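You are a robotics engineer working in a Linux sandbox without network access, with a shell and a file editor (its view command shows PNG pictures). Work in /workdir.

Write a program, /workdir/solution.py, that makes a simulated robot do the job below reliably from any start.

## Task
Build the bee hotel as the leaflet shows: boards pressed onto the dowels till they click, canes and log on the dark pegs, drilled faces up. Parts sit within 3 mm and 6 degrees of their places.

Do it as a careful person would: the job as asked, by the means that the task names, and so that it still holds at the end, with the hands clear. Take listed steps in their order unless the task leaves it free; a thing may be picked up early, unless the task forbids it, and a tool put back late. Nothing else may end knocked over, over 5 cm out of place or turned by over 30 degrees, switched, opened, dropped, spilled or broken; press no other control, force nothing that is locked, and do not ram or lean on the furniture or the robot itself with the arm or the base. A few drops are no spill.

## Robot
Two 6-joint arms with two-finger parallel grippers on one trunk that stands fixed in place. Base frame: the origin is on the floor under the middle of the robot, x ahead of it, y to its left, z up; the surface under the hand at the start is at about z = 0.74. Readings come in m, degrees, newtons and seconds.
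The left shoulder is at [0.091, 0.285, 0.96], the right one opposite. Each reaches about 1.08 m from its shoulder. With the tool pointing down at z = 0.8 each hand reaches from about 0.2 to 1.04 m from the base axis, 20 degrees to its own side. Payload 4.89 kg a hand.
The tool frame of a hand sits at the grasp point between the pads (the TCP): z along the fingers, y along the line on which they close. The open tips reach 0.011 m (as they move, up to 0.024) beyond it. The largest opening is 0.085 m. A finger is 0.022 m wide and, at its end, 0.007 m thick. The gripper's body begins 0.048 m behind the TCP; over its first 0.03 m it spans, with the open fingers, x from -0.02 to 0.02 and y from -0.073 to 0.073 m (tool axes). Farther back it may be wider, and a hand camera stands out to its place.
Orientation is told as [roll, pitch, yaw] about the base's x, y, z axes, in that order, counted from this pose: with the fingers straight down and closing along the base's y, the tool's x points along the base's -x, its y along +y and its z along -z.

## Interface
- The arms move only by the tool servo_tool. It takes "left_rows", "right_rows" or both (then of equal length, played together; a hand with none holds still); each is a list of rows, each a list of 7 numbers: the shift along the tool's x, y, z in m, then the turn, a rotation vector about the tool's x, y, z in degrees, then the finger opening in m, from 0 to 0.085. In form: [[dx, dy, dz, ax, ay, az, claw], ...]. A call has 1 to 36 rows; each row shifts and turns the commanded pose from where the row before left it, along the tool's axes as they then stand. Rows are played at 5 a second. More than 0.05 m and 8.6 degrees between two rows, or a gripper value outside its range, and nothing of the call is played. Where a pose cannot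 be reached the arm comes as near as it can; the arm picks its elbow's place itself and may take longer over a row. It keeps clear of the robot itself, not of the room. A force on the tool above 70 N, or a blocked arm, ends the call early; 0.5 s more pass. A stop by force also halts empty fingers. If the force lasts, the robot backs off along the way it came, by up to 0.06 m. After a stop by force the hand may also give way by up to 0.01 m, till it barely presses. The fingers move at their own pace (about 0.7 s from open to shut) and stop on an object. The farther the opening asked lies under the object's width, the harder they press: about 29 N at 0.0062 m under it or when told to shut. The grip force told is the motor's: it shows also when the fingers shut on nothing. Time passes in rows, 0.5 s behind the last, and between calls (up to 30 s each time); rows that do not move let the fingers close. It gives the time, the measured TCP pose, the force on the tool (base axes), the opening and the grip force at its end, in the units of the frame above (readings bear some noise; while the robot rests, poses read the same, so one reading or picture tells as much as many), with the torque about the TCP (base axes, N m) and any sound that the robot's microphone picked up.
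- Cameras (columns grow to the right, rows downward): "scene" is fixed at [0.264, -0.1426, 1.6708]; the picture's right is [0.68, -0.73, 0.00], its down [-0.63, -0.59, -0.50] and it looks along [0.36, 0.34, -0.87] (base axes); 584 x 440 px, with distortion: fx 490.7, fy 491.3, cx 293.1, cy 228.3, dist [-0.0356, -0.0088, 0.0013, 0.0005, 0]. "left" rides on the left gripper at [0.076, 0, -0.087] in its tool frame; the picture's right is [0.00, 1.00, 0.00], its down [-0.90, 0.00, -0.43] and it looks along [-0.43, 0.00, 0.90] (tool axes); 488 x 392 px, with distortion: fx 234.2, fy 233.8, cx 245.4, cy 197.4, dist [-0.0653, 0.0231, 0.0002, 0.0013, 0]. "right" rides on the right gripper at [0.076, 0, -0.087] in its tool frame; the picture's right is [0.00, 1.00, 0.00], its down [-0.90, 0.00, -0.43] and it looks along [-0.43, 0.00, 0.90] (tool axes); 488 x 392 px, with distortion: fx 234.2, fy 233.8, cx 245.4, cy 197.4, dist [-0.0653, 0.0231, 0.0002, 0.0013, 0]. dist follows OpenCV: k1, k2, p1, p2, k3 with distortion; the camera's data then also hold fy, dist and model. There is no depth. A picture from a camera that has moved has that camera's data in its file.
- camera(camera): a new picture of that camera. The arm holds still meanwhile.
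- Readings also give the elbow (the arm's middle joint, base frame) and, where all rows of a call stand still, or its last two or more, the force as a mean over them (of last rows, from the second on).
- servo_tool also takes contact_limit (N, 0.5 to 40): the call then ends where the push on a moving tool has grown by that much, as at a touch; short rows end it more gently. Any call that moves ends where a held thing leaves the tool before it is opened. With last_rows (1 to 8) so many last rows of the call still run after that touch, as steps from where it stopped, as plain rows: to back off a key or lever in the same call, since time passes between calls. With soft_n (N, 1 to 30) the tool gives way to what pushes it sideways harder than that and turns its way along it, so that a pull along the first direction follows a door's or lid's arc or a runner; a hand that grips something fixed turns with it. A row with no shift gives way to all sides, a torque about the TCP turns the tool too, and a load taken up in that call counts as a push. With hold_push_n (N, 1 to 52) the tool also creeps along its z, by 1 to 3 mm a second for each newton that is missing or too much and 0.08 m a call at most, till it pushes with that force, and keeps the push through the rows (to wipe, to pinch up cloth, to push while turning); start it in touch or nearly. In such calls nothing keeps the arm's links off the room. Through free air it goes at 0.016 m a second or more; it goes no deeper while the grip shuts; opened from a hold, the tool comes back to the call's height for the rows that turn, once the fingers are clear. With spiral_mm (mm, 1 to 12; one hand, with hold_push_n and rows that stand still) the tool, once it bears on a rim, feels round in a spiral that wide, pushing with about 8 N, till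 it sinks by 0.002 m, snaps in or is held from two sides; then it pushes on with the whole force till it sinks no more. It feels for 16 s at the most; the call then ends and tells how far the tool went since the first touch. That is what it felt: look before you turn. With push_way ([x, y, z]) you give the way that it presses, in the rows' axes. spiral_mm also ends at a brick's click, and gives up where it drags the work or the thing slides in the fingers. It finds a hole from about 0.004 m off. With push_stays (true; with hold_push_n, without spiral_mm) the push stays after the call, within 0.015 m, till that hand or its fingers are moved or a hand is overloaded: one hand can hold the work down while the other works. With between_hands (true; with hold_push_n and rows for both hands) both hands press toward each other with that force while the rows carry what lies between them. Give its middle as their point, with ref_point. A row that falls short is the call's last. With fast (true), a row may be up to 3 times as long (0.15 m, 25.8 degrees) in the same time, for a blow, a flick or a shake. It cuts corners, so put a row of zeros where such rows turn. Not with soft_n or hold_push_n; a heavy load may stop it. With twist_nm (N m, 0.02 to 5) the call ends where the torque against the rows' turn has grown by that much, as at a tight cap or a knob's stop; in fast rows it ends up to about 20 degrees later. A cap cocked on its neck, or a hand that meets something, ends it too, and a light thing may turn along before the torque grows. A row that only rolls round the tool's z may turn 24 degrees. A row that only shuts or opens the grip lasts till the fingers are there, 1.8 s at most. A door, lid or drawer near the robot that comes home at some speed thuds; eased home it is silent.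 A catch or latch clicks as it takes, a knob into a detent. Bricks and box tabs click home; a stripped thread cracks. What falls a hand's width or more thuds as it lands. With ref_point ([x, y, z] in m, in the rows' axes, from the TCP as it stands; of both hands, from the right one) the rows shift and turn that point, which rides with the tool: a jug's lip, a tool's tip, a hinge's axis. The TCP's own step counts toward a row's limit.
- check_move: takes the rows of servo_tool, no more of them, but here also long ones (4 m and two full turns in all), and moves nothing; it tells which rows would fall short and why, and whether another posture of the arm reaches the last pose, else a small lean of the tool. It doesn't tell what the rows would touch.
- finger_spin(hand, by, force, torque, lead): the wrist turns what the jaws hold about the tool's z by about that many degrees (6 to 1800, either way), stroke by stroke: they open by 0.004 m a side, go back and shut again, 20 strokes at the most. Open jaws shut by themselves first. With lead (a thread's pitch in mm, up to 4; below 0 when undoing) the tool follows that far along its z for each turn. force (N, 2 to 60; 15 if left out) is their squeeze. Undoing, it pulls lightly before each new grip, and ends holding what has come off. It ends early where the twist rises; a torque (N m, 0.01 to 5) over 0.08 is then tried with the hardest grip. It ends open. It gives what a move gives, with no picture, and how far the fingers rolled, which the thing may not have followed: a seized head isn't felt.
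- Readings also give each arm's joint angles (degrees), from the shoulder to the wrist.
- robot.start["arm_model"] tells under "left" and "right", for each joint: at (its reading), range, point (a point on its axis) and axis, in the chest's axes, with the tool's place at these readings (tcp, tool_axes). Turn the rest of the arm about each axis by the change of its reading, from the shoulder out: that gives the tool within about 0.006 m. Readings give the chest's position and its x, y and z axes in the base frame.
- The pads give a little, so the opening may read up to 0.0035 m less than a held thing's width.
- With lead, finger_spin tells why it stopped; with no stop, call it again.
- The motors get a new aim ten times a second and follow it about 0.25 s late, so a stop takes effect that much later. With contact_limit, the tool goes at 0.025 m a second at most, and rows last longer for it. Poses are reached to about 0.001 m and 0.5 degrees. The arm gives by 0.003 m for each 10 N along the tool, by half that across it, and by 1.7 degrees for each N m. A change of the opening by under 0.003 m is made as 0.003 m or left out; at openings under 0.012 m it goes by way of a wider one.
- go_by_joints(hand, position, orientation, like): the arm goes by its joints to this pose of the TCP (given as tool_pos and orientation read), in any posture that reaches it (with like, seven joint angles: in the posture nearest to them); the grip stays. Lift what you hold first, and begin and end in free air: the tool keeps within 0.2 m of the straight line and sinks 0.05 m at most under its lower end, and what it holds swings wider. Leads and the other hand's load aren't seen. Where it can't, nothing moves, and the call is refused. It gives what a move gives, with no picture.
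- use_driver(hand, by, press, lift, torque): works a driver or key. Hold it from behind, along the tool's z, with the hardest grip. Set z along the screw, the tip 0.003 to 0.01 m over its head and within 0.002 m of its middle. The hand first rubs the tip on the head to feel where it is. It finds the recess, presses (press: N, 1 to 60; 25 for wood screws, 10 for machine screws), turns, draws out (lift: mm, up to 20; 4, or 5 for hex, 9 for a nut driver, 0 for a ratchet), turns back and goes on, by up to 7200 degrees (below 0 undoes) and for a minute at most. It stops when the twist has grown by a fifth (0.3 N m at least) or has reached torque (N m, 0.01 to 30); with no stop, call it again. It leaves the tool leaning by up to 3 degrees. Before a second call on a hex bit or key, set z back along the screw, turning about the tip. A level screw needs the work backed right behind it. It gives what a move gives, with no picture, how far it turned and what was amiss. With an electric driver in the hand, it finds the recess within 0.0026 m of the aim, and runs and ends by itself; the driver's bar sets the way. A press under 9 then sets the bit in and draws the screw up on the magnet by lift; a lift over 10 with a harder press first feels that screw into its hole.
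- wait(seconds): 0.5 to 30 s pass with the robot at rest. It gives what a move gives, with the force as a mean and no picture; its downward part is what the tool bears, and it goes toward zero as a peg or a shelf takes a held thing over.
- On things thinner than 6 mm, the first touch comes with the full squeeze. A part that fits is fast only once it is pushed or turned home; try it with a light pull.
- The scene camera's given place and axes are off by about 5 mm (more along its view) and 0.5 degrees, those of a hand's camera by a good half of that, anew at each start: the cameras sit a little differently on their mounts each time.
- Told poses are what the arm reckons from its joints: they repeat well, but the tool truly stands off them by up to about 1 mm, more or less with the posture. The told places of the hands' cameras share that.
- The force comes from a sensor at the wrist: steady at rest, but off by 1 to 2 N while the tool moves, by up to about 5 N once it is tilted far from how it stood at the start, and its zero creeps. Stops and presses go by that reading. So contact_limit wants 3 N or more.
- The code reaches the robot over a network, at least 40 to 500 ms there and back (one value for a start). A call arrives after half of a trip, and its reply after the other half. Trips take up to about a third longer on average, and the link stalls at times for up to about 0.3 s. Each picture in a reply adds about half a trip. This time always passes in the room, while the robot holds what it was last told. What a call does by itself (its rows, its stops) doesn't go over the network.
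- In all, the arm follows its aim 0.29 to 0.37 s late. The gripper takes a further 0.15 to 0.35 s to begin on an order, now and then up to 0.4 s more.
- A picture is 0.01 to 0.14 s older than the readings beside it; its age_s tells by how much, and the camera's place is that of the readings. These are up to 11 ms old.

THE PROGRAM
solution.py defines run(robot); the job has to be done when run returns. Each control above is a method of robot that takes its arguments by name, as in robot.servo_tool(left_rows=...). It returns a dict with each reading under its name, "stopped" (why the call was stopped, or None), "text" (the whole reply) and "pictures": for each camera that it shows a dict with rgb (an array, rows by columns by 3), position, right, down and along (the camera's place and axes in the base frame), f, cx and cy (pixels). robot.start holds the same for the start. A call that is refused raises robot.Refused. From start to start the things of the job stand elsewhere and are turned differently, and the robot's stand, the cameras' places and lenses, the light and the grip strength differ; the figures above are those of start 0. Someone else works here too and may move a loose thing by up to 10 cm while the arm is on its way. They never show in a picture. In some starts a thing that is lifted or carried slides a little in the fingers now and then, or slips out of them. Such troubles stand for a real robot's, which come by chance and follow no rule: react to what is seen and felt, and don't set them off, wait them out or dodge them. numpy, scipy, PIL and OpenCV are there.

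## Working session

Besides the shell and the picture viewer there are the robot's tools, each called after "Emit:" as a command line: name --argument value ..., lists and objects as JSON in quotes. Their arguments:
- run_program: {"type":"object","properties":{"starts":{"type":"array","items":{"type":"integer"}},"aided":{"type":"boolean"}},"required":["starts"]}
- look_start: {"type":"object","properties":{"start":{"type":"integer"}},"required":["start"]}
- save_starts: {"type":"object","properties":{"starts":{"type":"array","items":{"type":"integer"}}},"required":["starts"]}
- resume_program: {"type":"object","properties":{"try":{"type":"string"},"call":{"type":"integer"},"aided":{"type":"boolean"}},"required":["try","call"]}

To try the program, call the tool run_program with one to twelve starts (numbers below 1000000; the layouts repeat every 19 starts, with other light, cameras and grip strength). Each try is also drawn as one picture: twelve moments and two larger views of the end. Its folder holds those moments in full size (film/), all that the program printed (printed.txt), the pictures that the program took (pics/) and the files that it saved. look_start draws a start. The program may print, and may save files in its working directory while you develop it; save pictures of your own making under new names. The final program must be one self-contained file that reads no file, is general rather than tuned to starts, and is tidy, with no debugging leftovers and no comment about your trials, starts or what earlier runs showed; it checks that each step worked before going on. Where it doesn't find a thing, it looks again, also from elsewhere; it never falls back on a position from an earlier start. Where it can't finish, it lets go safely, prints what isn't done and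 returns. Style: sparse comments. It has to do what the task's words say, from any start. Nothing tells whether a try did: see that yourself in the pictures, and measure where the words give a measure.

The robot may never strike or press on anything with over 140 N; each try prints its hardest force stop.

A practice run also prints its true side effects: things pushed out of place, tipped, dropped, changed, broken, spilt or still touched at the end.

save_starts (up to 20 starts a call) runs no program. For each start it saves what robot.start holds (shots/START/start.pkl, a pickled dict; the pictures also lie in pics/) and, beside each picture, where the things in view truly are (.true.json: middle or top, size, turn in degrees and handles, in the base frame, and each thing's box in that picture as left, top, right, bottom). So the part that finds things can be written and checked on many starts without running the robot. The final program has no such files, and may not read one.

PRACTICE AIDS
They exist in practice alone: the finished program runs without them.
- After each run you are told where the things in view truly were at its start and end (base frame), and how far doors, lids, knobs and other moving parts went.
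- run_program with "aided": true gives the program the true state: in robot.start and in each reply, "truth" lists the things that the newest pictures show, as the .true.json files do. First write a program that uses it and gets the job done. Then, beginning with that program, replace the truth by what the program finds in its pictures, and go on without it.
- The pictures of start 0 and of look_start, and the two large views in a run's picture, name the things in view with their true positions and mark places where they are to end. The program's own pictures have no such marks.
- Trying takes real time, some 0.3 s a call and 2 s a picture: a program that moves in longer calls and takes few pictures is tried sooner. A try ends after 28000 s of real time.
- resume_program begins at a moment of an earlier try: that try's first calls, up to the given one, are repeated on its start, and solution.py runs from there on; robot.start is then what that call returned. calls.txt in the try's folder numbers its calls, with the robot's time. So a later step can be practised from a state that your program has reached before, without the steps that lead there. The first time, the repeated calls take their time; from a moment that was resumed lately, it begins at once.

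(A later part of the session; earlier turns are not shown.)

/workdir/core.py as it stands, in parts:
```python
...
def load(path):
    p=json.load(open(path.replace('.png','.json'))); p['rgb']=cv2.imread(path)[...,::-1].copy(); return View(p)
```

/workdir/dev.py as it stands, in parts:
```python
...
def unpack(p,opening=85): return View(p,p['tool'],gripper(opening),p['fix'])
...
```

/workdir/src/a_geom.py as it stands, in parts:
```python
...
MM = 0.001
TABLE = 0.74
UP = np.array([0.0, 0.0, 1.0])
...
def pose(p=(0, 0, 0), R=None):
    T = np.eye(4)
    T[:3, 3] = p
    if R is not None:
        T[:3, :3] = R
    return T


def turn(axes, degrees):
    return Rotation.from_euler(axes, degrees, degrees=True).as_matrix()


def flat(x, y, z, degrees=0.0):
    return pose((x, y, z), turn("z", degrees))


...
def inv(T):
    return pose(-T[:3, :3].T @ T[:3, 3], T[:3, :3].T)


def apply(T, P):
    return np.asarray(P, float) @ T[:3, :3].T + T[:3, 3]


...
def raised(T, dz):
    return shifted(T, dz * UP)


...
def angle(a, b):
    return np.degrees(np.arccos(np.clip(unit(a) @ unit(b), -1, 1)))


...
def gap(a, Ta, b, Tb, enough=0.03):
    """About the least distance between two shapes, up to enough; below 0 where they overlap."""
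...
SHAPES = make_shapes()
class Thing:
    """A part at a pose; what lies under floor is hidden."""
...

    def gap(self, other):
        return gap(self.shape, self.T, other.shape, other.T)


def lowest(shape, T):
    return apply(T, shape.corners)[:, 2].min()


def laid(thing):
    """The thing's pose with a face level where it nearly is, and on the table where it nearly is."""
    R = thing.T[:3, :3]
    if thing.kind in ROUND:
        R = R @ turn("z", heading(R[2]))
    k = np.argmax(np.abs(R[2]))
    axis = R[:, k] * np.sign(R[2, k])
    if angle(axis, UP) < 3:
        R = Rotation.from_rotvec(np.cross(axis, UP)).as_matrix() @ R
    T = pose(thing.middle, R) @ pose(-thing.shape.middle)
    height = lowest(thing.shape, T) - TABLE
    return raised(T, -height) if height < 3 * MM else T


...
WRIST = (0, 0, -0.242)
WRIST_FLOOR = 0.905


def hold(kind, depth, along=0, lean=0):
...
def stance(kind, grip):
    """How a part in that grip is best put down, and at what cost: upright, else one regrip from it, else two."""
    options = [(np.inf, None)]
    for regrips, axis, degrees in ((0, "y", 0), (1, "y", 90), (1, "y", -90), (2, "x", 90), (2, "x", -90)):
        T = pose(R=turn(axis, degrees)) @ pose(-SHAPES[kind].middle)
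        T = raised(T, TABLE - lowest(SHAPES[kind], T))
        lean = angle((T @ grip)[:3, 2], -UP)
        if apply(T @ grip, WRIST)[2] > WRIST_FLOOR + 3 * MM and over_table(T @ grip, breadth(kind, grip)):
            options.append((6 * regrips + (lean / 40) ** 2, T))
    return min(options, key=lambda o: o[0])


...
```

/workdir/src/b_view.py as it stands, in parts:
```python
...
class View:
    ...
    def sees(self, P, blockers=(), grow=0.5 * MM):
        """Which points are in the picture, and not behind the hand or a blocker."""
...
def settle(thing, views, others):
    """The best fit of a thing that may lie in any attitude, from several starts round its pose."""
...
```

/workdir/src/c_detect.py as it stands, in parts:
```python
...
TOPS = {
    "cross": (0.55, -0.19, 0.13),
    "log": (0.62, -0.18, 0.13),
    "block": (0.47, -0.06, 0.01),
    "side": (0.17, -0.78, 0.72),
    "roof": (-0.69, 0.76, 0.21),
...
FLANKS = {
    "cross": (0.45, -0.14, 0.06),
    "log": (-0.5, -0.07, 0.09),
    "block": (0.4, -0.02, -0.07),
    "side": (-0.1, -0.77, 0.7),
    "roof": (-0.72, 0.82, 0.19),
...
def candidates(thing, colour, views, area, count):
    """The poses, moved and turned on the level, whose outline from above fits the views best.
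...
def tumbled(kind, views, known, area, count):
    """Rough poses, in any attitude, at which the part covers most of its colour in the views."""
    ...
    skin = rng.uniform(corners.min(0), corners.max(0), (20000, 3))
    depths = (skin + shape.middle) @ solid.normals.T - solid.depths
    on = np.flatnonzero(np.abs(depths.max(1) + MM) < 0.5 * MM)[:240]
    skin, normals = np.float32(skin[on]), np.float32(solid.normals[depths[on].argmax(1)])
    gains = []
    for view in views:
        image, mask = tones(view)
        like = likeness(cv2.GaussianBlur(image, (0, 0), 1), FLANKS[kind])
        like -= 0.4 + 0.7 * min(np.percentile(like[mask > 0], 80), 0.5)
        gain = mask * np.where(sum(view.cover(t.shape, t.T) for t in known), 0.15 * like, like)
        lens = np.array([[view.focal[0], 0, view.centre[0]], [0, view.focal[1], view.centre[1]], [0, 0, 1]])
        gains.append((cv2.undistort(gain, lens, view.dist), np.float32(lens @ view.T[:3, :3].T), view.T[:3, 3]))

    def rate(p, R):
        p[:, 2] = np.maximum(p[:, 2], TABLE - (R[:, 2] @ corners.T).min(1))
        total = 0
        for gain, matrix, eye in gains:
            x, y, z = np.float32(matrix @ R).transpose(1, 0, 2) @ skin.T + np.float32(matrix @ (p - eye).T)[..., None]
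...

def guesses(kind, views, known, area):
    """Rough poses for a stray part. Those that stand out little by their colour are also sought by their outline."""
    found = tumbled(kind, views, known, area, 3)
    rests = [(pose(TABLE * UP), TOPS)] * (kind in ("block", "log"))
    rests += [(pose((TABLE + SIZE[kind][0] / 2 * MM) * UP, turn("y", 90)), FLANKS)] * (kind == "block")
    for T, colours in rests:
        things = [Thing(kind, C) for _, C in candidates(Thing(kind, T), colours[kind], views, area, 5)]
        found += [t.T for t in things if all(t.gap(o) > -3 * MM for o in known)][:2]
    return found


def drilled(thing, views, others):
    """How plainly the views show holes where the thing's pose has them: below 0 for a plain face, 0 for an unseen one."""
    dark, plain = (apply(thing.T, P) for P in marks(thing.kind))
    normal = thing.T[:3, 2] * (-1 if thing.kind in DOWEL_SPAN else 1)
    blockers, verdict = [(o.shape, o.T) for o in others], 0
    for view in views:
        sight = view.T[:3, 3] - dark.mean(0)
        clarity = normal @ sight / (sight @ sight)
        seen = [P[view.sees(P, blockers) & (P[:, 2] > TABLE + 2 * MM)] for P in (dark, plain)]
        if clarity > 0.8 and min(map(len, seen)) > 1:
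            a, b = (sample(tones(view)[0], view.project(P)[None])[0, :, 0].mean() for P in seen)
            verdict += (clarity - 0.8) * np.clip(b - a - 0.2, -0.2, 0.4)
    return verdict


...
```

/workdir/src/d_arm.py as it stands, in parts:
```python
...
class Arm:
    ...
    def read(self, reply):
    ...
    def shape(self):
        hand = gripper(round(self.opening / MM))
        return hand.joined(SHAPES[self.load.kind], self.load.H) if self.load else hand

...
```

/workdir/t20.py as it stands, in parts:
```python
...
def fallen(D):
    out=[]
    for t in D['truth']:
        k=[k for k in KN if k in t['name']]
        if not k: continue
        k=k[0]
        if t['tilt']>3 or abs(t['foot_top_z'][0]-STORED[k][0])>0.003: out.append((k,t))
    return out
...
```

Emit:
run_program --starts '[0]' --aided true

```text
start 0: the program ran to its end; ended at 23 s after 110 calls; force stops 0; side effects: none; picture: runs/031_start0/film.png
truly, at the start (base frame, m): back board middle [0.677, 0.279, 0.796], turned -78.0 degrees; cross board middle [0.701, 0.496, 0.783], turned -108.0 degrees; cross board middle [0.758, 0.478, 0.783], turned -108.0 degrees; cross board middle [0.815, 0.459, 0.783], turned -108.0 degrees; side board middle [0.723, 0.13, 0.783], turned -85.0 degrees; roof board middle [0.576, 0.649, 0.798], turned -108.0 degrees; side board middle [0.728, 0.07, 0.783], turned -85.0 degrees; roof board middle [0.639, 0.629, 0.798], turned -108.0 degrees; drilled block middle [0.831, 0.256, 0.782], turned -16.0 degrees; drilled block middle [0.516, 0.133, 0.782], turned -164.0 degrees; drilled log middle [0.592, 0.094, 0.782], turned -152.0 degrees; bamboo cane middle [0.617, -0.03, 0.794], turned -99.0 degrees; bamboo cane middle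 [0.61, -0.078, 0.794], turned -99.0 degrees; bamboo cane middle [0.603, -0.125, 0.794], turned -99.0 degrees; bamboo cane middle [0.665, -0.037, 0.794], turned -99.0 degrees; bamboo cane middle [0.658, -0.085, 0.794], turned -99.0 degrees
truly, at the end (base frame, m): back board middle [0.677, 0.279, 0.796], turned -78.0 degrees; cross board middle [0.701, 0.496, 0.783], turned -108.0 degrees; cross board middle [0.758, 0.478, 0.783], turned -108.0 degrees; cross board middle [0.815, 0.459, 0.783], turned -108.0 degrees; side board middle [0.723, 0.13, 0.783], turned -85.0 degrees; roof board middle [0.576, 0.649, 0.798], turned -108.0 degrees; side board middle [0.728, 0.07, 0.783], turned -85.0 degrees; roof board middle [0.639, 0.629, 0.798], turned -108.0 degrees; drilled block middle [0.831, 0.256, 0.782], turned -16.0 degrees; drilled block middle [0.516, 0.133, 0.782], turned -164.0 degrees; drilled log middle [0.592, 0.094, 0.782], turned -152.0 degrees; bamboo cane middle [0.617, -0.03, 0.794], turned -99.0 degrees; bamboo cane middle [0.61, -0.078, 0.794], turned -99.0 degrees; bamboo cane middle [0.603, -0.125, 0.794], turned -99.0 degrees; bamboo cane middle [0.665, -0.037, 0.794], turned -99.0 degrees; bamboo cane middle [0.658, -0.085, 0.794], turned -99.0 degrees
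```

```bash
cd /workdir; cut -c1-150 runs/031_start0/log.txt | sed 's/every row is in reach/OK/; s/the arm would meet//'
```

```text
0.43 0.1 -30 rel -9 swing -21 roll 90 spare 0.44 [[0.2, 0.22, 0.75], [0.25, 0.35, 0.65]] (row 9:  the robot's body; short
0.43 0.1 -45 rel -40 swing -5 roll 90 spare 0.45 [[0.24, 0.27, 0.75], [0.25, 0.4, 0.65]] (row 10:  the robot's body; shor
0.43 0.1 -60 rel -66 swing 6 roll 90 spare 0.44 [[0.29, 0.31, 0.75], [0.27, 0.44, 0.65]] (row 11:  the robot's body; shor
0.43 0.1 -75 rel -85 swing 10 roll 90 spare 0.40 [[0.35, 0.33, 0.75], [0.32, 0.47, 0.65]] (row 14: the arm can't take that pose from this po
0.43 0.2 -30 rel -46 swing 16 roll 90 spare 0.49 [[0.2, 0.32, 0.75], [0.16, 0.45, 0.65]] (row 9:  the robot's body; short
0.43 0.2 -45 rel -76 swing 31 roll 90 spare 0.48 [[0.24, 0.37, 0.75], [0.17, 0.49, 0.65]] (row 10:  the robot's body; shor
0.43 0.2 -60 rel -93 swing 33 roll -90 spare 0.60 [[0.29, 0.41, 0.75], [0.22, 0.52, 0.85]] (row 13:  the robot's body; shor
0.43 0.2 -75 rel -106 swing 31 roll -90 spare 0.54 [[0.35, 0.43, 0.75], [0.28, 0.55, 0.85]] OK
0.43 0.3 -30 rel -103 swing 73 roll -90 spare 0.70 [[0.2, 0.42, 0.75], [0.07, 0.46, 0.85]] (row 9:  the robot's body; short
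0.43 0.3 -45 rel -107 swing 62 roll -90 spare 0.65 [[0.24, 0.47, 0.75], [0.12, 0.53, 0.85]] (row 14:  the robot's body; shor
0.43 0.3 -60 rel -114 swing 54 roll -90 spare 0.58 [[0.29, 0.51, 0.75], [0.18, 0.59, 0.85]] (row 17:  the robot's body; shor
0.43 0.3 -75 rel -122 swing 47 roll -90 spare 0.52 [[0.35, 0.53, 0.75], [0.25, 0.62, 0.85]] OK
0.43 0.35 -30 rel -114 swing 84 roll -90 spare 0.69 [[0.2, 0.47, 0.75], [0.07, 0.49, 0.85]] (row 10:  the robot's body; shor
0.43 0.35 -45 rel -115 swing 70 roll -90 spare 0.62 [[0.24, 0.52, 0.75], [0.11, 0.57, 0.85]] (row 14:  the robot's body; shor
0.43 0.35 -60 rel -121 swing 61 roll -90 spare 0.56 [[0.29, 0.56, 0.75], [0.17, 0.62, 0.85]] OK
0.43 0.35 -75 rel -129 swing 54 roll -90 spare 0.49 [[0.35, 0.58, 0.75], [0.24, 0.66, 0.85]] OK
0.43 0.4 -30 rel -117 swing 87 roll -90 spare 0.66 [[0.2, 0.52, 0.75], [0.07, 0.53, 0.85]] (row 12:  the robot's body; shor
0.43 0.4 -45 rel -120 swing 75 roll -90 spare 0.59 [[0.24, 0.57, 0.75], [0.11, 0.61, 0.85]] (row 13:  the robot's body; shor
0.43 0.4 -60 rel -126 swing 66 roll -90 spare 0.53 [[0.29, 0.61, 0.75], [0.17, 0.66, 0.85]] OK
0.43 0.4 -75 rel -134 swing 59 roll -90 spare 0.47 [[0.35, 0.63, 0.75], [0.23, 0.7, 0.85]] OK
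0.43 0.45 -30 rel -118 swing 88 roll -90 spare 0.62 [[0.2, 0.57, 0.75], [0.07, 0.58, 0.85]] (row 12:  the robot's body; shor
0.43 0.45 -45 rel -123 swing 78 roll -90 spare 0.56 [[0.24, 0.62, 0.75], [0.11, 0.65, 0.85]] OK
0.43 0.45 -60 rel -130 swing 70 roll -90 spare 0.49 [[0.29, 0.66, 0.75], [0.16, 0.71, 0.85]] OK
0.43 0.45 -75 rel -138 swing 63 roll -90 spare 0.43 [[0.35, 0.68, 0.75], [0.23, 0.75, 0.85]] OK
0.43 0.5 -30 rel -118 swing 88 roll -90 spare 0.58 [[0.2, 0.62, 0.75], [0.07, 0.63, 0.85]] OK
0.43 0.5 -45 rel -125 swing 80 roll -90 spare 0.52 [[0.24, 0.67, 0.75], [0.11, 0.69, 0.85]] OK
0.43 0.5 -60 rel -133 swing 73 roll -90 spare 0.45 [[0.29, 0.71, 0.75], [0.16, 0.75, 0.85]] OK
0.43 0.5 -75 rel -141 swing 66 roll -90 spare 0.40 [[0.35, 0.73, 0.75], [0.23, 0.79, 0.85]] OK
0.43 0.55 -30 rel -119 swing 89 roll -90 spare 0.54 [[0.2, 0.67, 0.75], [0.07, 0.67, 0.85]] OK
0.43 0.55 -45 rel -127 swing 82 roll -90 spare 0.47 [[0.24, 0.72, 0.75], [0.11, 0.74, 0.85]] OK
0.43 0.55 -60 rel -135 swing 75 roll -90 spare 0.41 [[0.29, 0.76, 0.75], [0.16, 0.79, 0.85]] OK
0.43 0.55 -75 rel -144 swing 69 roll -90 spare 0.36 [[0.35, 0.78, 0.75], [0.22, 0.83, 0.85]] OK
0.43 0.6 -30 rel -119 swing 89 roll -90 spare 0.49 [[0.2, 0.72, 0.75], [0.07, 0.72, 0.85]] OK
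0.43 0.6 -45 rel -128 swing 83 roll -90 spare 0.43 [[0.24, 0.77, 0.75], [0.11, 0.79, 0.85]] OK
0.43 0.6 -60 rel -137 swing 77 roll -90 spare 0.37 [[0.29, 0.81, 0.75], [0.16, 0.84, 0.85]] OK
0.43 0.6 -75 rel -146 swing 71 roll -90 spare 0.32 [[0.35, 0.83, 0.75], [0.22, 0.88, 0.85]] OK
0.5 0.1 -30 rel -14 swing -16 roll 90 spare 0.41 [[0.27, 0.22, 0.75], [0.31, 0.35, 0.65]] (row 14: joint 4 at its end (1 is at the shoulder)
0.5 0.1 -45 rel -42 swing -3 roll 90 spare 0.41 [[0.31, 0.27, 0.75], [0.32, 0.4, 0.65]] (row 14: joint 4 at its end (1 is at the shoulder)
0.5 0.1 -60 rel -65 swing 5 roll 90 spare 0.39 [[0.36, 0.31, 0.75], [0.35, 0.44, 0.65]] (row 15: joint 4 at its end (1 is at the shoulder)
0.5 0.1 -75 rel -83 swing 8 roll 90 spare 0.35 [[0.42, 0.33, 0.75], [0.4, 0.47, 0.65]] OK
0.5 0.2 -30 rel -40 swing 10 roll 90 spare 0.45 [[0.27, 0.32, 0.75], [0.25, 0.45, 0.65]] (row 10:  the robot's body; shor
0.5 0.2 -45 rel -66 swing 21 roll 90 spare 0.44 [[0.31, 0.37, 0.75], [0.26, 0.5, 0.65]] (row 11:  the robot's body; shor
0.5 0.2 -60 rel -85 swing 25 roll 90 spare 0.40 [[0.36, 0.41, 0.75], [0.3, 0.53, 0.65]] (row 14: the arm can't take that pose from this po
0.5 0.2 -75 rel -99 swing 24 roll -90 spare 0.47 [[0.42, 0.43, 0.75], [0.36, 0.56, 0.85]] OK
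0.5 0.3 -30 rel -70 swing 40 roll 90 spare 0.46 [[0.27, 0.42, 0.75], [0.18, 0.52, 0.65]] (row 10:  the robot's body; shor
0.5 0.3 -45 rel -88 swing 43 roll 90 spare 0.44 [[0.31, 0.47, 0.75], [0.22, 0.57, 0.65]] (row 12:  the robot's body; shor
0.5 0.3 -60 rel -102 swing 42 roll -90 spare 0.51 [[0.36, 0.51, 0.75], [0.27, 0.61, 0.85]] OK
0.5 0.3 -75 rel -114 swing 39 roll -90 spare 0.45 [[0.42, 0.53, 0.75], [0.33, 0.64, 0.85]] OK
0.5 0.35 -30 rel -82 swing 52 roll 90 spare 0.46 [[0.27, 0.47, 0.75], [0.16, 0.55, 0.65]] (row 10:  the robot's body; shor
0.5 0.35 -45 rel -97 swing 52 roll -90 spare 0.56 [[0.31, 0.52, 0.75], [0.2, 0.6, 0.85]] OK
0.5 0.35 -60 rel -109 swing 49 roll -90 spare 0.49 [[0.36, 0.56, 0.75], [0.26, 0.65, 0.85]] OK
0.5 0.35 -75 rel -120 swing 45 roll -90 spare 0.43 [[0.42, 0.58, 0.75], [0.32, 0.68, 0.85]] OK
0.5 0.4 -30 rel -91 swing 61 roll -90 spare 0.59 [[0.27, 0.52, 0.75], [0.15, 0.59, 0.85]] (row 11:  the robot's body; shor
0.5 0.4 -45 rel -104 swing 59 roll -90 spare 0.53 [[0.31, 0.57, 0.75], [0.19, 0.64, 0.85]] OK
0.5 0.4 -60 rel -115 swing 55 roll -90 spare 0.47 [[0.36, 0.61, 0.75], [0.25, 0.69, 0.85]] OK
0.5 0.4 -75 rel -125 swing 50 roll -90 spare 0.41 [[0.42, 0.63, 0.75], [0.32, 0.72, 0.85]] OK
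0.5 0.45 -30 rel -97 swing 67 roll -90 spare 0.57 [[0.27, 0.57, 0.75], [0.15, 0.62, 0.85]] OK
0.5 0.45 -45 rel -109 swing 64 roll -90 spare 0.51 [[0.31, 0.62, 0.75], [0.19, 0.68, 0.85]] OK
0.5 0.45 -60 rel -119 swing 59 roll -90 spare 0.44 [[0.36, 0.66, 0.75], [0.24, 0.73, 0.85]] OK
0.5 0.45 -75 rel -129 swing 54 roll -90 spare 0.38 [[0.42, 0.68, 0.75], [0.31, 0.76, 0.85]] OK
0.5 0.5 -30 rel -101 swing 71 roll -90 spare 0.53 [[0.27, 0.62, 0.75], [0.14, 0.66, 0.85]] OK
0.5 0.5 -45 rel -113 swing 68 roll -90 spare 0.47 [[0.31, 0.67, 0.75], [0.18, 0.72, 0.85]] OK
0.5 0.5 -60 rel -123 swing 63 roll -90 spare 0.41 [[0.36, 0.71, 0.75], [0.24, 0.77, 0.85]] OK
0.5 0.5 -75 rel -133 swing 58 roll -90 spare 0.35 [[0.42, 0.73, 0.75], [0.3, 0.81, 0.85]] OK
0.5 0.55 -30 rel -104 swing 74 roll -90 spare 0.50 [[0.27, 0.67, 0.75], [0.14, 0.71, 0.85]] OK
0.5 0.55 -45 rel -116 swing 71 roll -90 spare 0.43 [[0.31, 0.72, 0.75], [0.18, 0.77, 0.85]] OK
0.5 0.55 -60 rel -126 swing 66 roll -90 spare 0.37 [[0.36, 0.76, 0.75], [0.24, 0.81, 0.85]] OK
0.5 0.55 -75 rel -136 swing 61 roll -90 spare 0.31 [[0.42, 0.78, 0.75], [0.3, 0.85, 0.85]] OK
0.5 0.6 -30 rel -106 swing 76 roll -90 spare 0.46 [[0.27, 0.72, 0.75], [0.14, 0.75, 0.85]] OK
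0.5 0.6 -45 rel -118 swing 73 roll -90 spare 0.39 [[0.31, 0.77, 0.75], [0.18, 0.81, 0.85]] OK
0.5 0.6 -60 rel -128 swing 68 roll -90 spare 0.33 [[0.36, 0.81, 0.75], [0.23, 0.86, 0.85]] OK
0.5 0.6 -75 rel -138 swing 63 roll -90 spare 0.27 [[0.42, 0.83, 0.75], [0.3, 0.89, 0.85]] OK
0.58 0.1 -30 rel -18 swing -12 roll 90 spare 0.36 [[0.35, 0.22, 0.75], [0.38, 0.35, 0.65]] (row 15: joint 4 at its end (1 is at the shoulder)
0.58 0.1 -45 rel -42 swing -3 roll 90 spare 0.36 [[0.39, 0.27, 0.75], [0.39, 0.41, 0.65]] (row 15: joint 4 at its end (1 is at the shoulder)
0.58 0.1 -60 rel -64 swing 4 roll 90 spare 0.33 [[0.44, 0.31, 0.75], [0.43, 0.44, 0.65]] (row 17: joint 4 at its end (1 is at the shoulder)
0.58 0.1 -75 rel -81 swing 6 roll 90 spare 0.29 [[0.5, 0.33, 0.75], [0.48, 0.47, 0.65]] OK
0.58 0.2 -30 rel -37 swing 7 roll 90 spare 0.40 [[0.35, 0.32, 0.75], [0.33, 0.45, 0.65]] (row 14: joint 4 at its end (1 is at the shoulder)
0.58 0.2 -45 rel -60 swing 15 roll 90 spare 0.38 [[0.39, 0.37, 0.75], [0.35, 0.5, 0.65]] (row 15: joint 4 at its end (1 is at the shoulder)
0.58 0.2 -60 rel -79 swing 19 roll 90 spare 0.34 [[0.44, 0.41, 0.75], [0.4, 0.54, 0.65]] OK
0.58 0.2 -75 rel -95 swing 20 roll -90 spare 0.39 [[0.5, 0.43, 0.75], [0.45, 0.56, 0.85]] OK
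0.58 0.3 -30 rel -58 swing 28 roll 90 spare 0.41 [[0.35, 0.42, 0.75], [0.29, 0.54, 0.65]] (row 14: joint 4 at its end (1 is at the shoulder)
0.58 0.3 -45 rel -78 swing 33 roll 90 spare 0.38 [[0.39, 0.47, 0.75], [0.32, 0.58, 0.65]] (row 16: joint 4 at its end (1 is at the shoulder)
0.58 0.3 -60 rel -93 swing 33 roll -90 spare 0.43 [[0.44, 0.51, 0.75], [0.37, 0.62, 0.85]] (row 14: the arm can't take that pose from this po
0.58 0.3 -75 rel -107 swing 32 roll -90 spare 0.37 [[0.5, 0.53, 0.75], [0.43, 0.65, 0.85]] OK
0.58 0.35 -30 rel -67 swing 37 roll 90 spare 0.41 [[0.35, 0.47, 0.75], [0.27, 0.58, 0.65]] (row 14: joint 4 at its end (1 is at the shoulder)
0.58 0.35 -45 rel -85 swing 40 roll 90 spare 0.37 [[0.39, 0.52, 0.75], [0.3, 0.62, 0.65]] (row 14: the arm can't take that pose from this po
0.58 0.35 -60 rel -100 swing 40 roll -90 spare 0.42 [[0.44, 0.56, 0.75], [0.35, 0.66, 0.85]] OK
0.58 0.35 -75 rel -112 swing 37 roll -90 spare 0.36 [[0.5, 0.58, 0.75], [0.42, 0.69, 0.85]] OK
0.58 0.4 -30 rel -75 swing 45 roll 90 spare 0.40 [[0.35, 0.52, 0.75], [0.26, 0.62, 0.65]] (row 15: joint 4 at its end (1 is at the shoulder)
0.58 0.4 -45 rel -91 swing 46 roll -90 spare 0.46 [[0.39, 0.57, 0.75], [0.29, 0.66, 0.85]] (row 14: the arm can't take that pose from this po
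0.58 0.4 -60 rel -105 swing 45 roll -90 spare 0.40 [[0.44, 0.61, 0.75], [0.34, 0.7, 0.85]] OK
0.58 0.4 -75 rel -117 swing 42 roll -90 spare 0.34 [[0.5, 0.63, 0.75], [0.41, 0.73, 0.85]] OK
0.58 0.45 -30 rel -82 swing 52 roll 90 spare 0.38 [[0.35, 0.57, 0.75], [0.25, 0.65, 0.65]] (row 16: joint 4 at its end (1 is at the shoulder)
0.58 0.45 -45 rel -97 swing 52 roll -90 spare 0.44 [[0.39, 0.62, 0.75], [0.28, 0.7, 0.85]] OK
0.58 0.45 -60 rel -110 swing 50 roll -90 spare 0.37 [[0.44, 0.66, 0.75], [0.34, 0.75, 0.85]] OK
0.58 0.45 -75 rel -121 swing 46 roll -90 spare 0.31 [[0.5, 0.68, 0.75], [0.4, 0.78, 0.85]] OK
0.58 0.5 -30 rel -87 swing 57 roll 90 spare 0.36 [[0.35, 0.62, 0.75], [0.24, 0.69, 0.65]] (row 14: the arm can't take that pose from this po
0.58 0.5 -45 rel -101 swing 56 roll -90 spare 0.41 [[0.39, 0.67, 0.75], [0.28, 0.75, 0.85]] OK
0.58 0.5 -60 rel -114 swing 54 roll -90 spare 0.35 [[0.44, 0.71, 0.75], [0.33, 0.79, 0.85]] OK
0.58 0.5 -75 rel -125 swing 50 roll -90 spare 0.28 [[0.5, 0.73, 0.75], [0.39, 0.82, 0.85]] OK
0.58 0.55 -30 rel -91 swing 61 roll -90 spare 0.44 [[0.35, 0.67, 0.75], [0.23, 0.74, 0.85]] (row 14: the arm can't take that pose from this po
0.58 0.55 -45 rel -105 swing 60 roll -90 spare 0.38 [[0.39, 0.72, 0.75], [0.27, 0.79, 0.85]] OK
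0.58 0.55 -60 rel -117 swing 57 roll -90 spare 0.31 [[0.44, 0.76, 0.75], [0.33, 0.83, 0.85]] OK
0.58 0.55 -75 rel -128 swing 53 roll -90 spare 0.25 [[0.5, 0.78, 0.75], [0.39, 0.86, 0.85]] OK
0.58 0.6 -30 rel -95 swing 65 roll -90 spare 0.40 [[0.35, 0.72, 0.75], [0.23, 0.78, 0.85]] (row 14: the arm can't take that pose from this po
0.58 0.6 -45 rel -108 swing 63 roll -90 spare 0.34 [[0.39, 0.77, 0.75], [0.27, 0.83, 0.85]] OK
0.58 0.6 -60 rel -120 swing 60 roll -90 spare 0.28 [[0.44, 0.81, 0.75], [0.32, 0.88, 0.85]] OK
0.58 0.6 -75 rel -131 swing 56 roll -90 spare 0.22 [[0.5, 0.83, 0.75], [0.39, 0.91, 0.85]] OK
```

```bash
cd /workdir; export OMP_NUM_THREADS=1 OPENBLAS_NUM_THREADS=1; cp -r src src_v3; python3 - <<'E'
import re
def sub(f,a,b,n=1):
    s=open(f).read(); assert s.count(a)>=1,(f,a); open(f,'w').write(s.replace(a,b) if n==0 else s.replace(a,b,n))
A='src/a_geom.py'; C='src/c_detect.py'; D='src/d_arm.py'; J='src/e_job.py'
sub(A,'''    def gap(self, other):
        return gap(self.shape, self.T, other.shape, other.T)
''','''    def gap(self, other):
        return gap(self.shape, self.T, other.shape, other.T)

    def distances(self, P):
        return self.shape.distances(apply(inv(self.T), P))

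    def possible(self, others):
        """Whether it lies on the table or on something low, and not inside one of the others."""
        P = apply(self.T, 0.7 * self.shape.wire + 0.3 * self.shape.middle)
        return TABLE - 2 * MM < P[:, 2].min() < TABLE + 0.13 and all(np.mean(o.distances(P) < 0) < 0.2 for o in others)
''')
sub(A,'''def laid(thing):''','''def on_table(kind, R):
    T = pose(R=R) @ pose(-SHAPES[kind].middle)
    return raised(T, TABLE - lowest(SHAPES[kind], T))


def laid(thing):''')
sub(A,'''(1, "y", -90), (2, "x", 90), (2, "x", -90)):
        T = pose(R=turn(axis, degrees)) @ pose(-SHAPES[kind].middle)
        T = raised(T, TABLE - lowest(SHAPES[kind], T))
''','''(1, "y", -90), (2, "y", 180), (2, "x", 90), (2, "x", -90)):
        T = on_table(kind, turn(axis, degrees))
''')
sub(A,'options.append((6 * regrips +','options.append((REGRIP * regrips +')
sub(A,'WRIST_FLOOR = 0.905\n','WRIST_FLOOR = 0.905\nREGRIP = 6\n')
sub(C,'''        like -= 0.4 + 0.7 * min(np.percentile(like[mask > 0], 80), 0.5)
''','''        like -= 0.4 + 0.7 / 255 * cv2.medianBlur(np.uint8(255 * like), 151)
''')
s=open(C).read(); i=s.index('def guesses'); j=s.index('def drilled')
s=s[:i]+'''def guesses(kind, views, known, area):
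    """Rough poses for a stray part: by its colour in any attitude, by its outline where it stands or lies flat."""
    found = tumbled(kind, views, known, area, 3)
    for degrees, colours in ((0, TOPS), (90, FLANKS)):
        poses = candidates(Thing(kind, on_table(kind, turn("x", degrees))), colours[kind], views, area, 15)
        found += [T for _, T in poses if Thing(kind, T).possible(known)][:2]
    return found


'''+s[j:]
open(C,'w').write(s)
E
cat tmp/a.txt | wc -l; ls -la tmp/fallen.pkl; awk '{print $3,$4,$5}' tmp/a.txt | tr '\n' ';'
```

```text
105
-rw-r--r-- 1 agent agent 24606 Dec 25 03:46 tmp/fallen.pkl
cross 115 0.92;cross 0 0.88;cross 115 0.94;cross 0 0.95;side 0 0.81;cane 90 0.81;cross 115 0.88;cross 0 0.93;side 0 0.92;roof 0 0.93;cane 90 0.80;cross 90 0.99;block 90 0.94;cane 0 0.90;cross 90 1.00;roof 108 0.91;block 90 0.92;log 90 0.83;cane 0 0.93;cross 90 1.00;cross 0 0.96;roof 108 0.90;block 90 0.93;log 90 0.81;cane 0 0.92;cane 90 0.96;cane 0 0.92;roof 90 0.55;cane 90 0.80;cross 90 0.72;roof 90 0.75;log 90 0.62;cane 0 0.57;cane 90 0.73;cross 90 0.61;cross 62 0.45;roof 90 0.69;side 0 0.52;block 90 0.83;log 90 0.62;cane 0 0.61;cane 90 0.73;cane 90 0.55;cross 63 0.85;cane 0 0.82;cross 63 0.84;cane 90 0.86;cane 0 0.64;cross 63 0.88;roof 90 0.98;log 90 0.74;cane 90 0.87;cane 0 0.93;roof 139 0.70;side 89 0.96;cross 5 0.97;roof 138 0.56;side 90 0.88;cane 105 0.95;cross 4 0.96;roof 138 0.55;side 90 0.83;log 90 0.65;cane 105 0.98;roof 103 0.90;side 0 0.85;cane 90 0.68;cross 97 0.80;roof 86 0.71;side 121 0.97;block 0 0.94;log 90 0.72;cane 90 0.85;cross 98 0.97;cross 0 0.97;roof 86 0.73;side 121 0.96;block 0 0.92;log 90 0.81;cane 90 0.91;cane 90 0.66;side 122 0.97;cane 90 0.98;side 122 0.84;log 90 0.69;cane 90 0.96;cross 90 0.83;roof 90 0.95;side 122 0.90;log 90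 0.72;cane 90 0.93;cane 90 0.77;cross 0 0.94;side 63 0.98;cane 90 0.72;cross 0 0.95;side 63 0.91;log 90 0.81;cane 90 0.91;cross 0 0.96;side 63 0.95;roof 65 0.97;log 90 0.76;cane 0 0.91;cane 90 0.96;
```

```bash
cd /workdir; export OMP_NUM_THREADS=1 OPENBLAS_NUM_THREADS=1; cat > t49.py <<'E'
from t22 import *
part_,n_=int(sys.argv[1]),int(sys.argv[2]); kinds=sys.argv[3:]; i=0
for d,b,F in pickle.load(open('tmp/fallen.pkl','rb')):
    D=pickle.load(open(f'{d}/drop{b}.pkl','rb')); V=[unpack(p) for p in D['views']]
    for k,T,c,new,sh in F:
        if not new or (kinds and k not in kinds): continue
        i+=1
        if i%n_!=part_: continue
        known=[Thing('back',D['hotel'])]+[Thing(*t) for t in D['loose']]+[Thing(f[0],f[1]) for f in F if f[1] is not T]
        vs=sorted([v for v in V if v.sees(c[None])[0]],key=lambda v:abs(np.linalg.norm(v.T[:3,3]-c)-0.33))[:4]
        t0=time.time(); area=c[:2]+[0.03,-0.02]+np.array([[-0.18],[0.18]])
        G=guesses(k,vs,known,area); t1=time.time()
        fits=[(*settle(Thing(k,G_),vs,known),j) for j,G_ in enumerate(G)]
        fits=sorted([f for f in fits if Thing(k,f[0]).possible(known)],key=lambda f:-f[1])
        ok=[np.linalg.norm(Thing(k,f[0]).middle-c)<0.012 for f in fits]
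        print(d[14:],b,k,'%.0f z%.3f'%(angle(T[:3,2],UP),c[2]),'poss',Thing(k,T).possible(known),'%.0f+%.0fs'%(t1-t0,time.time()-t1),'OK ' if ok and ok[0] else 'MISS',' '.join('%d:%.2f%s'%(f[2],f[1],'*'*int(o)) for f,o in zip(fits,ok)),flush=True)
E
timeout 575 python3 t49.py 0 2 > tmp/a.txt 2>&1 & timeout 575 python3 t49.py 1 2 > tmp/b.txt 2>&1; wait; cat tmp/a.txt tmp/b.txt | sort -k3,3
```

```text
11 0 block 89 z0.763 poss True 5+7s OK  5:0.94* 2:0.77* 0:0.77* 1:0.77* 6:0.45 4:0.29
13 2 block 92 z0.763 poss True 5+7s OK  5:0.82* 6:0.46 4:0.45 3:0.32 2:0.32 1:0.29 0:0.28
3 1 block 0 z0.810 poss True 6+7s MISS 3:0.42 2:0.35 1:0.33 5:0.30 4:0.17
10 1 cane 90 z0.748 poss True 4+5s OK  5:0.80* 3:0.76 0:0.68 1:0.67 2:0.60 4:0.33
11 0 cane 0 z0.782 poss True 4+5s OK  3:0.89* 0:0.85* 1:0.64 2:0.61*
11 2 cane 1 z0.782 poss True 4+5s OK  2:0.91* 3:0.91* 1:0.62 0:0.62 4:0.42
11 2 cane 89 z0.748 poss True 4+2s OK  0:0.99* 5:0.98* 1:0.95* 2:0.95* 6:0.57
13 0 cane 90 z0.760 poss True 4+6s OK  6:0.82* 3:0.48 4:0.37
13 1 cane 1 z0.782 poss True 4+3s MISS 2:0.93 1:0.91 0:0.91 5:0.90 3:0.74*
13 1 cane 90 z0.760 poss True 3+5s MISS 6:0.66 3:0.39 4:0.37
13 2 cane 87 z0.748 poss True 4+7s OK  0:0.74* 2:0.72* 6:0.60 1:0.54*
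18 0 cane 1 z0.782 poss True 3+5s OK  3:0.88* 1:0.86* 0:0.82* 5:0.40
18 1 cane 91 z0.748 poss True 4+4s MISS 6:0.61 3:0.41 4:0.35
2 1 cane 105 z0.761 poss True 3+2s OK  1:0.94* 2:0.94* 0:0.94* 4:0.39
3 0 cane 90 z0.748 poss True 4+8s OK  0:0.61* 6:0.61 5:0.61* 2:0.60* 1:0.59* 4:0.49
3 2 cane 89 z0.748 poss True 4+3s MISS 0:0.89 2:0.88 1:0.88 5:0.87 4:0.42
3 2 cane 90 z0.748 poss True 4+4s OK  0:0.98* 1:0.98* 5:0.97* 4:0.40 3:0.33
7 0 cane 89 z0.748 poss True 4+3s OK  2:0.98* 0:0.97* 1:0.95* 5:0.92* 4:0.33
7 2 cane 91 z0.748 poss True 4+4s MISS 3:0.86 5:0.73* 4:0.45 6:0.36 2:0.08
9 0 cane 92 z0.748 poss True 4+6s OK  5:0.74* 2:0.74* 0:0.74* 1:0.72* 4:0.49
9 2 cane 0 z0.782 poss True 3+3s OK  3:0.95* 0:0.94* 1:0.91* 5:0.65 4:0.38
10 0 cross 0 z0.801 poss True 7+5s OK  3:0.95* 2:0.62 0:0.58 4:0.49 1:0.45
10 0 cross 115 z0.760 poss True 7+5s OK  2:0.91* 1:0.91* 0:0.91* 3:0.90* 5:0.62 6:0.44
11 0 cross 90 z0.746 poss True 6+3s OK  2:1.00* 0:1.00* 1:1.00* 5:0.99*
11 2 cross 0 z0.775 poss True 6+4s OK  3:0.96* 1:0.96* 0:0.95* 5:0.88 6:0.55
13 1 cross 91 z0.772 poss True 7+8s OK  1:0.72* 2:0.72* 5:0.72* 0:0.71* 4:0.56 6:0.53
13 2 cross 61 z0.786 poss True 7+7s OK  1:0.80* 0:0.80* 6:0.59 2:0.51* 4:0.51
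18 0 cross 62 z0.782 poss True 5+8s OK  2:0.83* 5:0.83* 0:0.82* 1:0.82* 3:0.74 6:0.72
2 1 cross 5 z0.783 poss True 5+8s OK  3:0.98* 1:0.71 6:0.51 4:0.47 5:0.27
3 1 cross 98 z0.761 poss True 6+3s OK  1:0.97* 0:0.97* 4:0.49
3 2 cross 0 z0.801 poss True 5+4s OK  0:0.97* 3:0.97* 1:0.97* 2:0.97* 5:0.26
7 2 cross 90 z0.772 poss True 5+8s MISS 3:0.83 5:0.81* 0:0.81* 1:0.81* 2:0.81* 6:0.49
9 0 cross 0 z0.801 poss True 6+6s OK  0:0.90* 1:0.77 2:0.70 5:0.63 3:0.59
11 1 log 89 z0.762 poss True 5+6s OK  0:0.82* 2:0.81* 1:0.80* 5:0.79* 6:0.48 3:0.41 4:0.32
13 1 log 92 z0.762 poss True 4+6s OK  5:0.61* 0:0.49 1:0.49 2:0.46 4:0.36 6:0.36 3:0.28
18 2 log 91 z0.762 poss True 4+9s OK  5:0.82* 0:0.49 6:0.42 3:0.37
2 2 log 91 z0.762 poss True 5+6s OK  2:0.69* 1:0.68* 0:0.68* 5:0.65* 6:0.49 3:0.49 4:0.38
3 1 log 91 z0.762 poss True 4+8s OK  1:0.80* 5:0.77* 0:0.77* 2:0.77* 6:0.38 4:0.38
7 1 log 89 z0.762 poss True 5+5s OK  0:0.69* 1:0.68* 2:0.68* 4:0.68* 3:0.50
9 1 log 92 z0.762 poss True 5+7s OK  2:0.82* 0:0.82* 5:0.81* 1:0.81* 6:0.42 4:0.38 3:0.31
10 2 roof 0 z0.816 poss True 4+3s OK  3:0.97* 0:0.96* 1:0.96* 2:0.96* 5:0.61
11 1 roof 108 z0.761 poss True 4+4s OK  0:0.91* 1:0.90* 5:0.90* 2:0.90* 6:0.69 4:0.53 3:0.41
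13 0 roof 89 z0.746 poss True 4+5s OK  3:0.63* 0:0.62* 1:0.36 4:0.31 2:0.25
18 2 roof 90 z0.746 poss True 5+5s OK  5:0.98* 1:0.98* 0:0.98* 2:0.98*
2 0 roof 139 z0.808 poss True 5+6s OK  0:0.96* 2:0.96* 5:0.58 4:0.40 1:0.29
2 1 roof 137 z0.807 poss True 4+6s MISS 2:0.57 4:0.48 3:0.39 5:0.36
3 0 roof 106 z0.771 poss True 4+3s OK  2:0.90* 1:0.90* 0:0.90* 4:0.35 3:0.28
3 1 roof 86 z0.764 poss True 4+8s OK  2:0.67* 0:0.66* 1:0.63* 3:0.39 4:0.35 5:0.31
7 2 roof 90 z0.760 poss True 4+3s OK  0:0.95* 1:0.95* 2:0.95* 5:0.92* 4:0.36
9 2 roof 65 z0.800 poss True 4+4s OK  0:0.97* 2:0.96* 1:0.96* 3:0.68
10 1 side 0 z0.775 poss True 4+4s OK  0:0.90* 3:0.90* 2:0.90* 1:0.88* 4:0.35
13 2 side 2 z0.801 poss True 4+7s MISS 5:0.66 6:0.63 3:0.59 4:0.55 0:0.51 1:0.51 2:0.45*
2 0 side 91 z0.760 poss True 5+4s OK  2:0.96* 1:0.96* 0:0.96* 5:0.96* 3:0.37 4:0.31*
2 1 side 90 z0.760 poss True 4+4s OK  1:0.93* 2:0.93* 0:0.93* 5:0.92* 6:0.74 4:0.40*
3 0 side 0 z0.801 poss True 4+6s MISS 1:0.54 0:0.54 2:0.54 3:0.46
3 1 side 121 z0.763 poss True 4+4s OK  2:0.97* 1:0.97* 5:0.97* 0:0.97*
7 0 side 122 z0.764 poss True 4+5s OK  0:0.97* 2:0.97* 1:0.97* 4:0.34
9 0 side 63 z0.782 poss True 4+3s OK  5:0.99* 0:0.99* 1:0.99* 2:0.99* 6:0.62 4:0.45
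```

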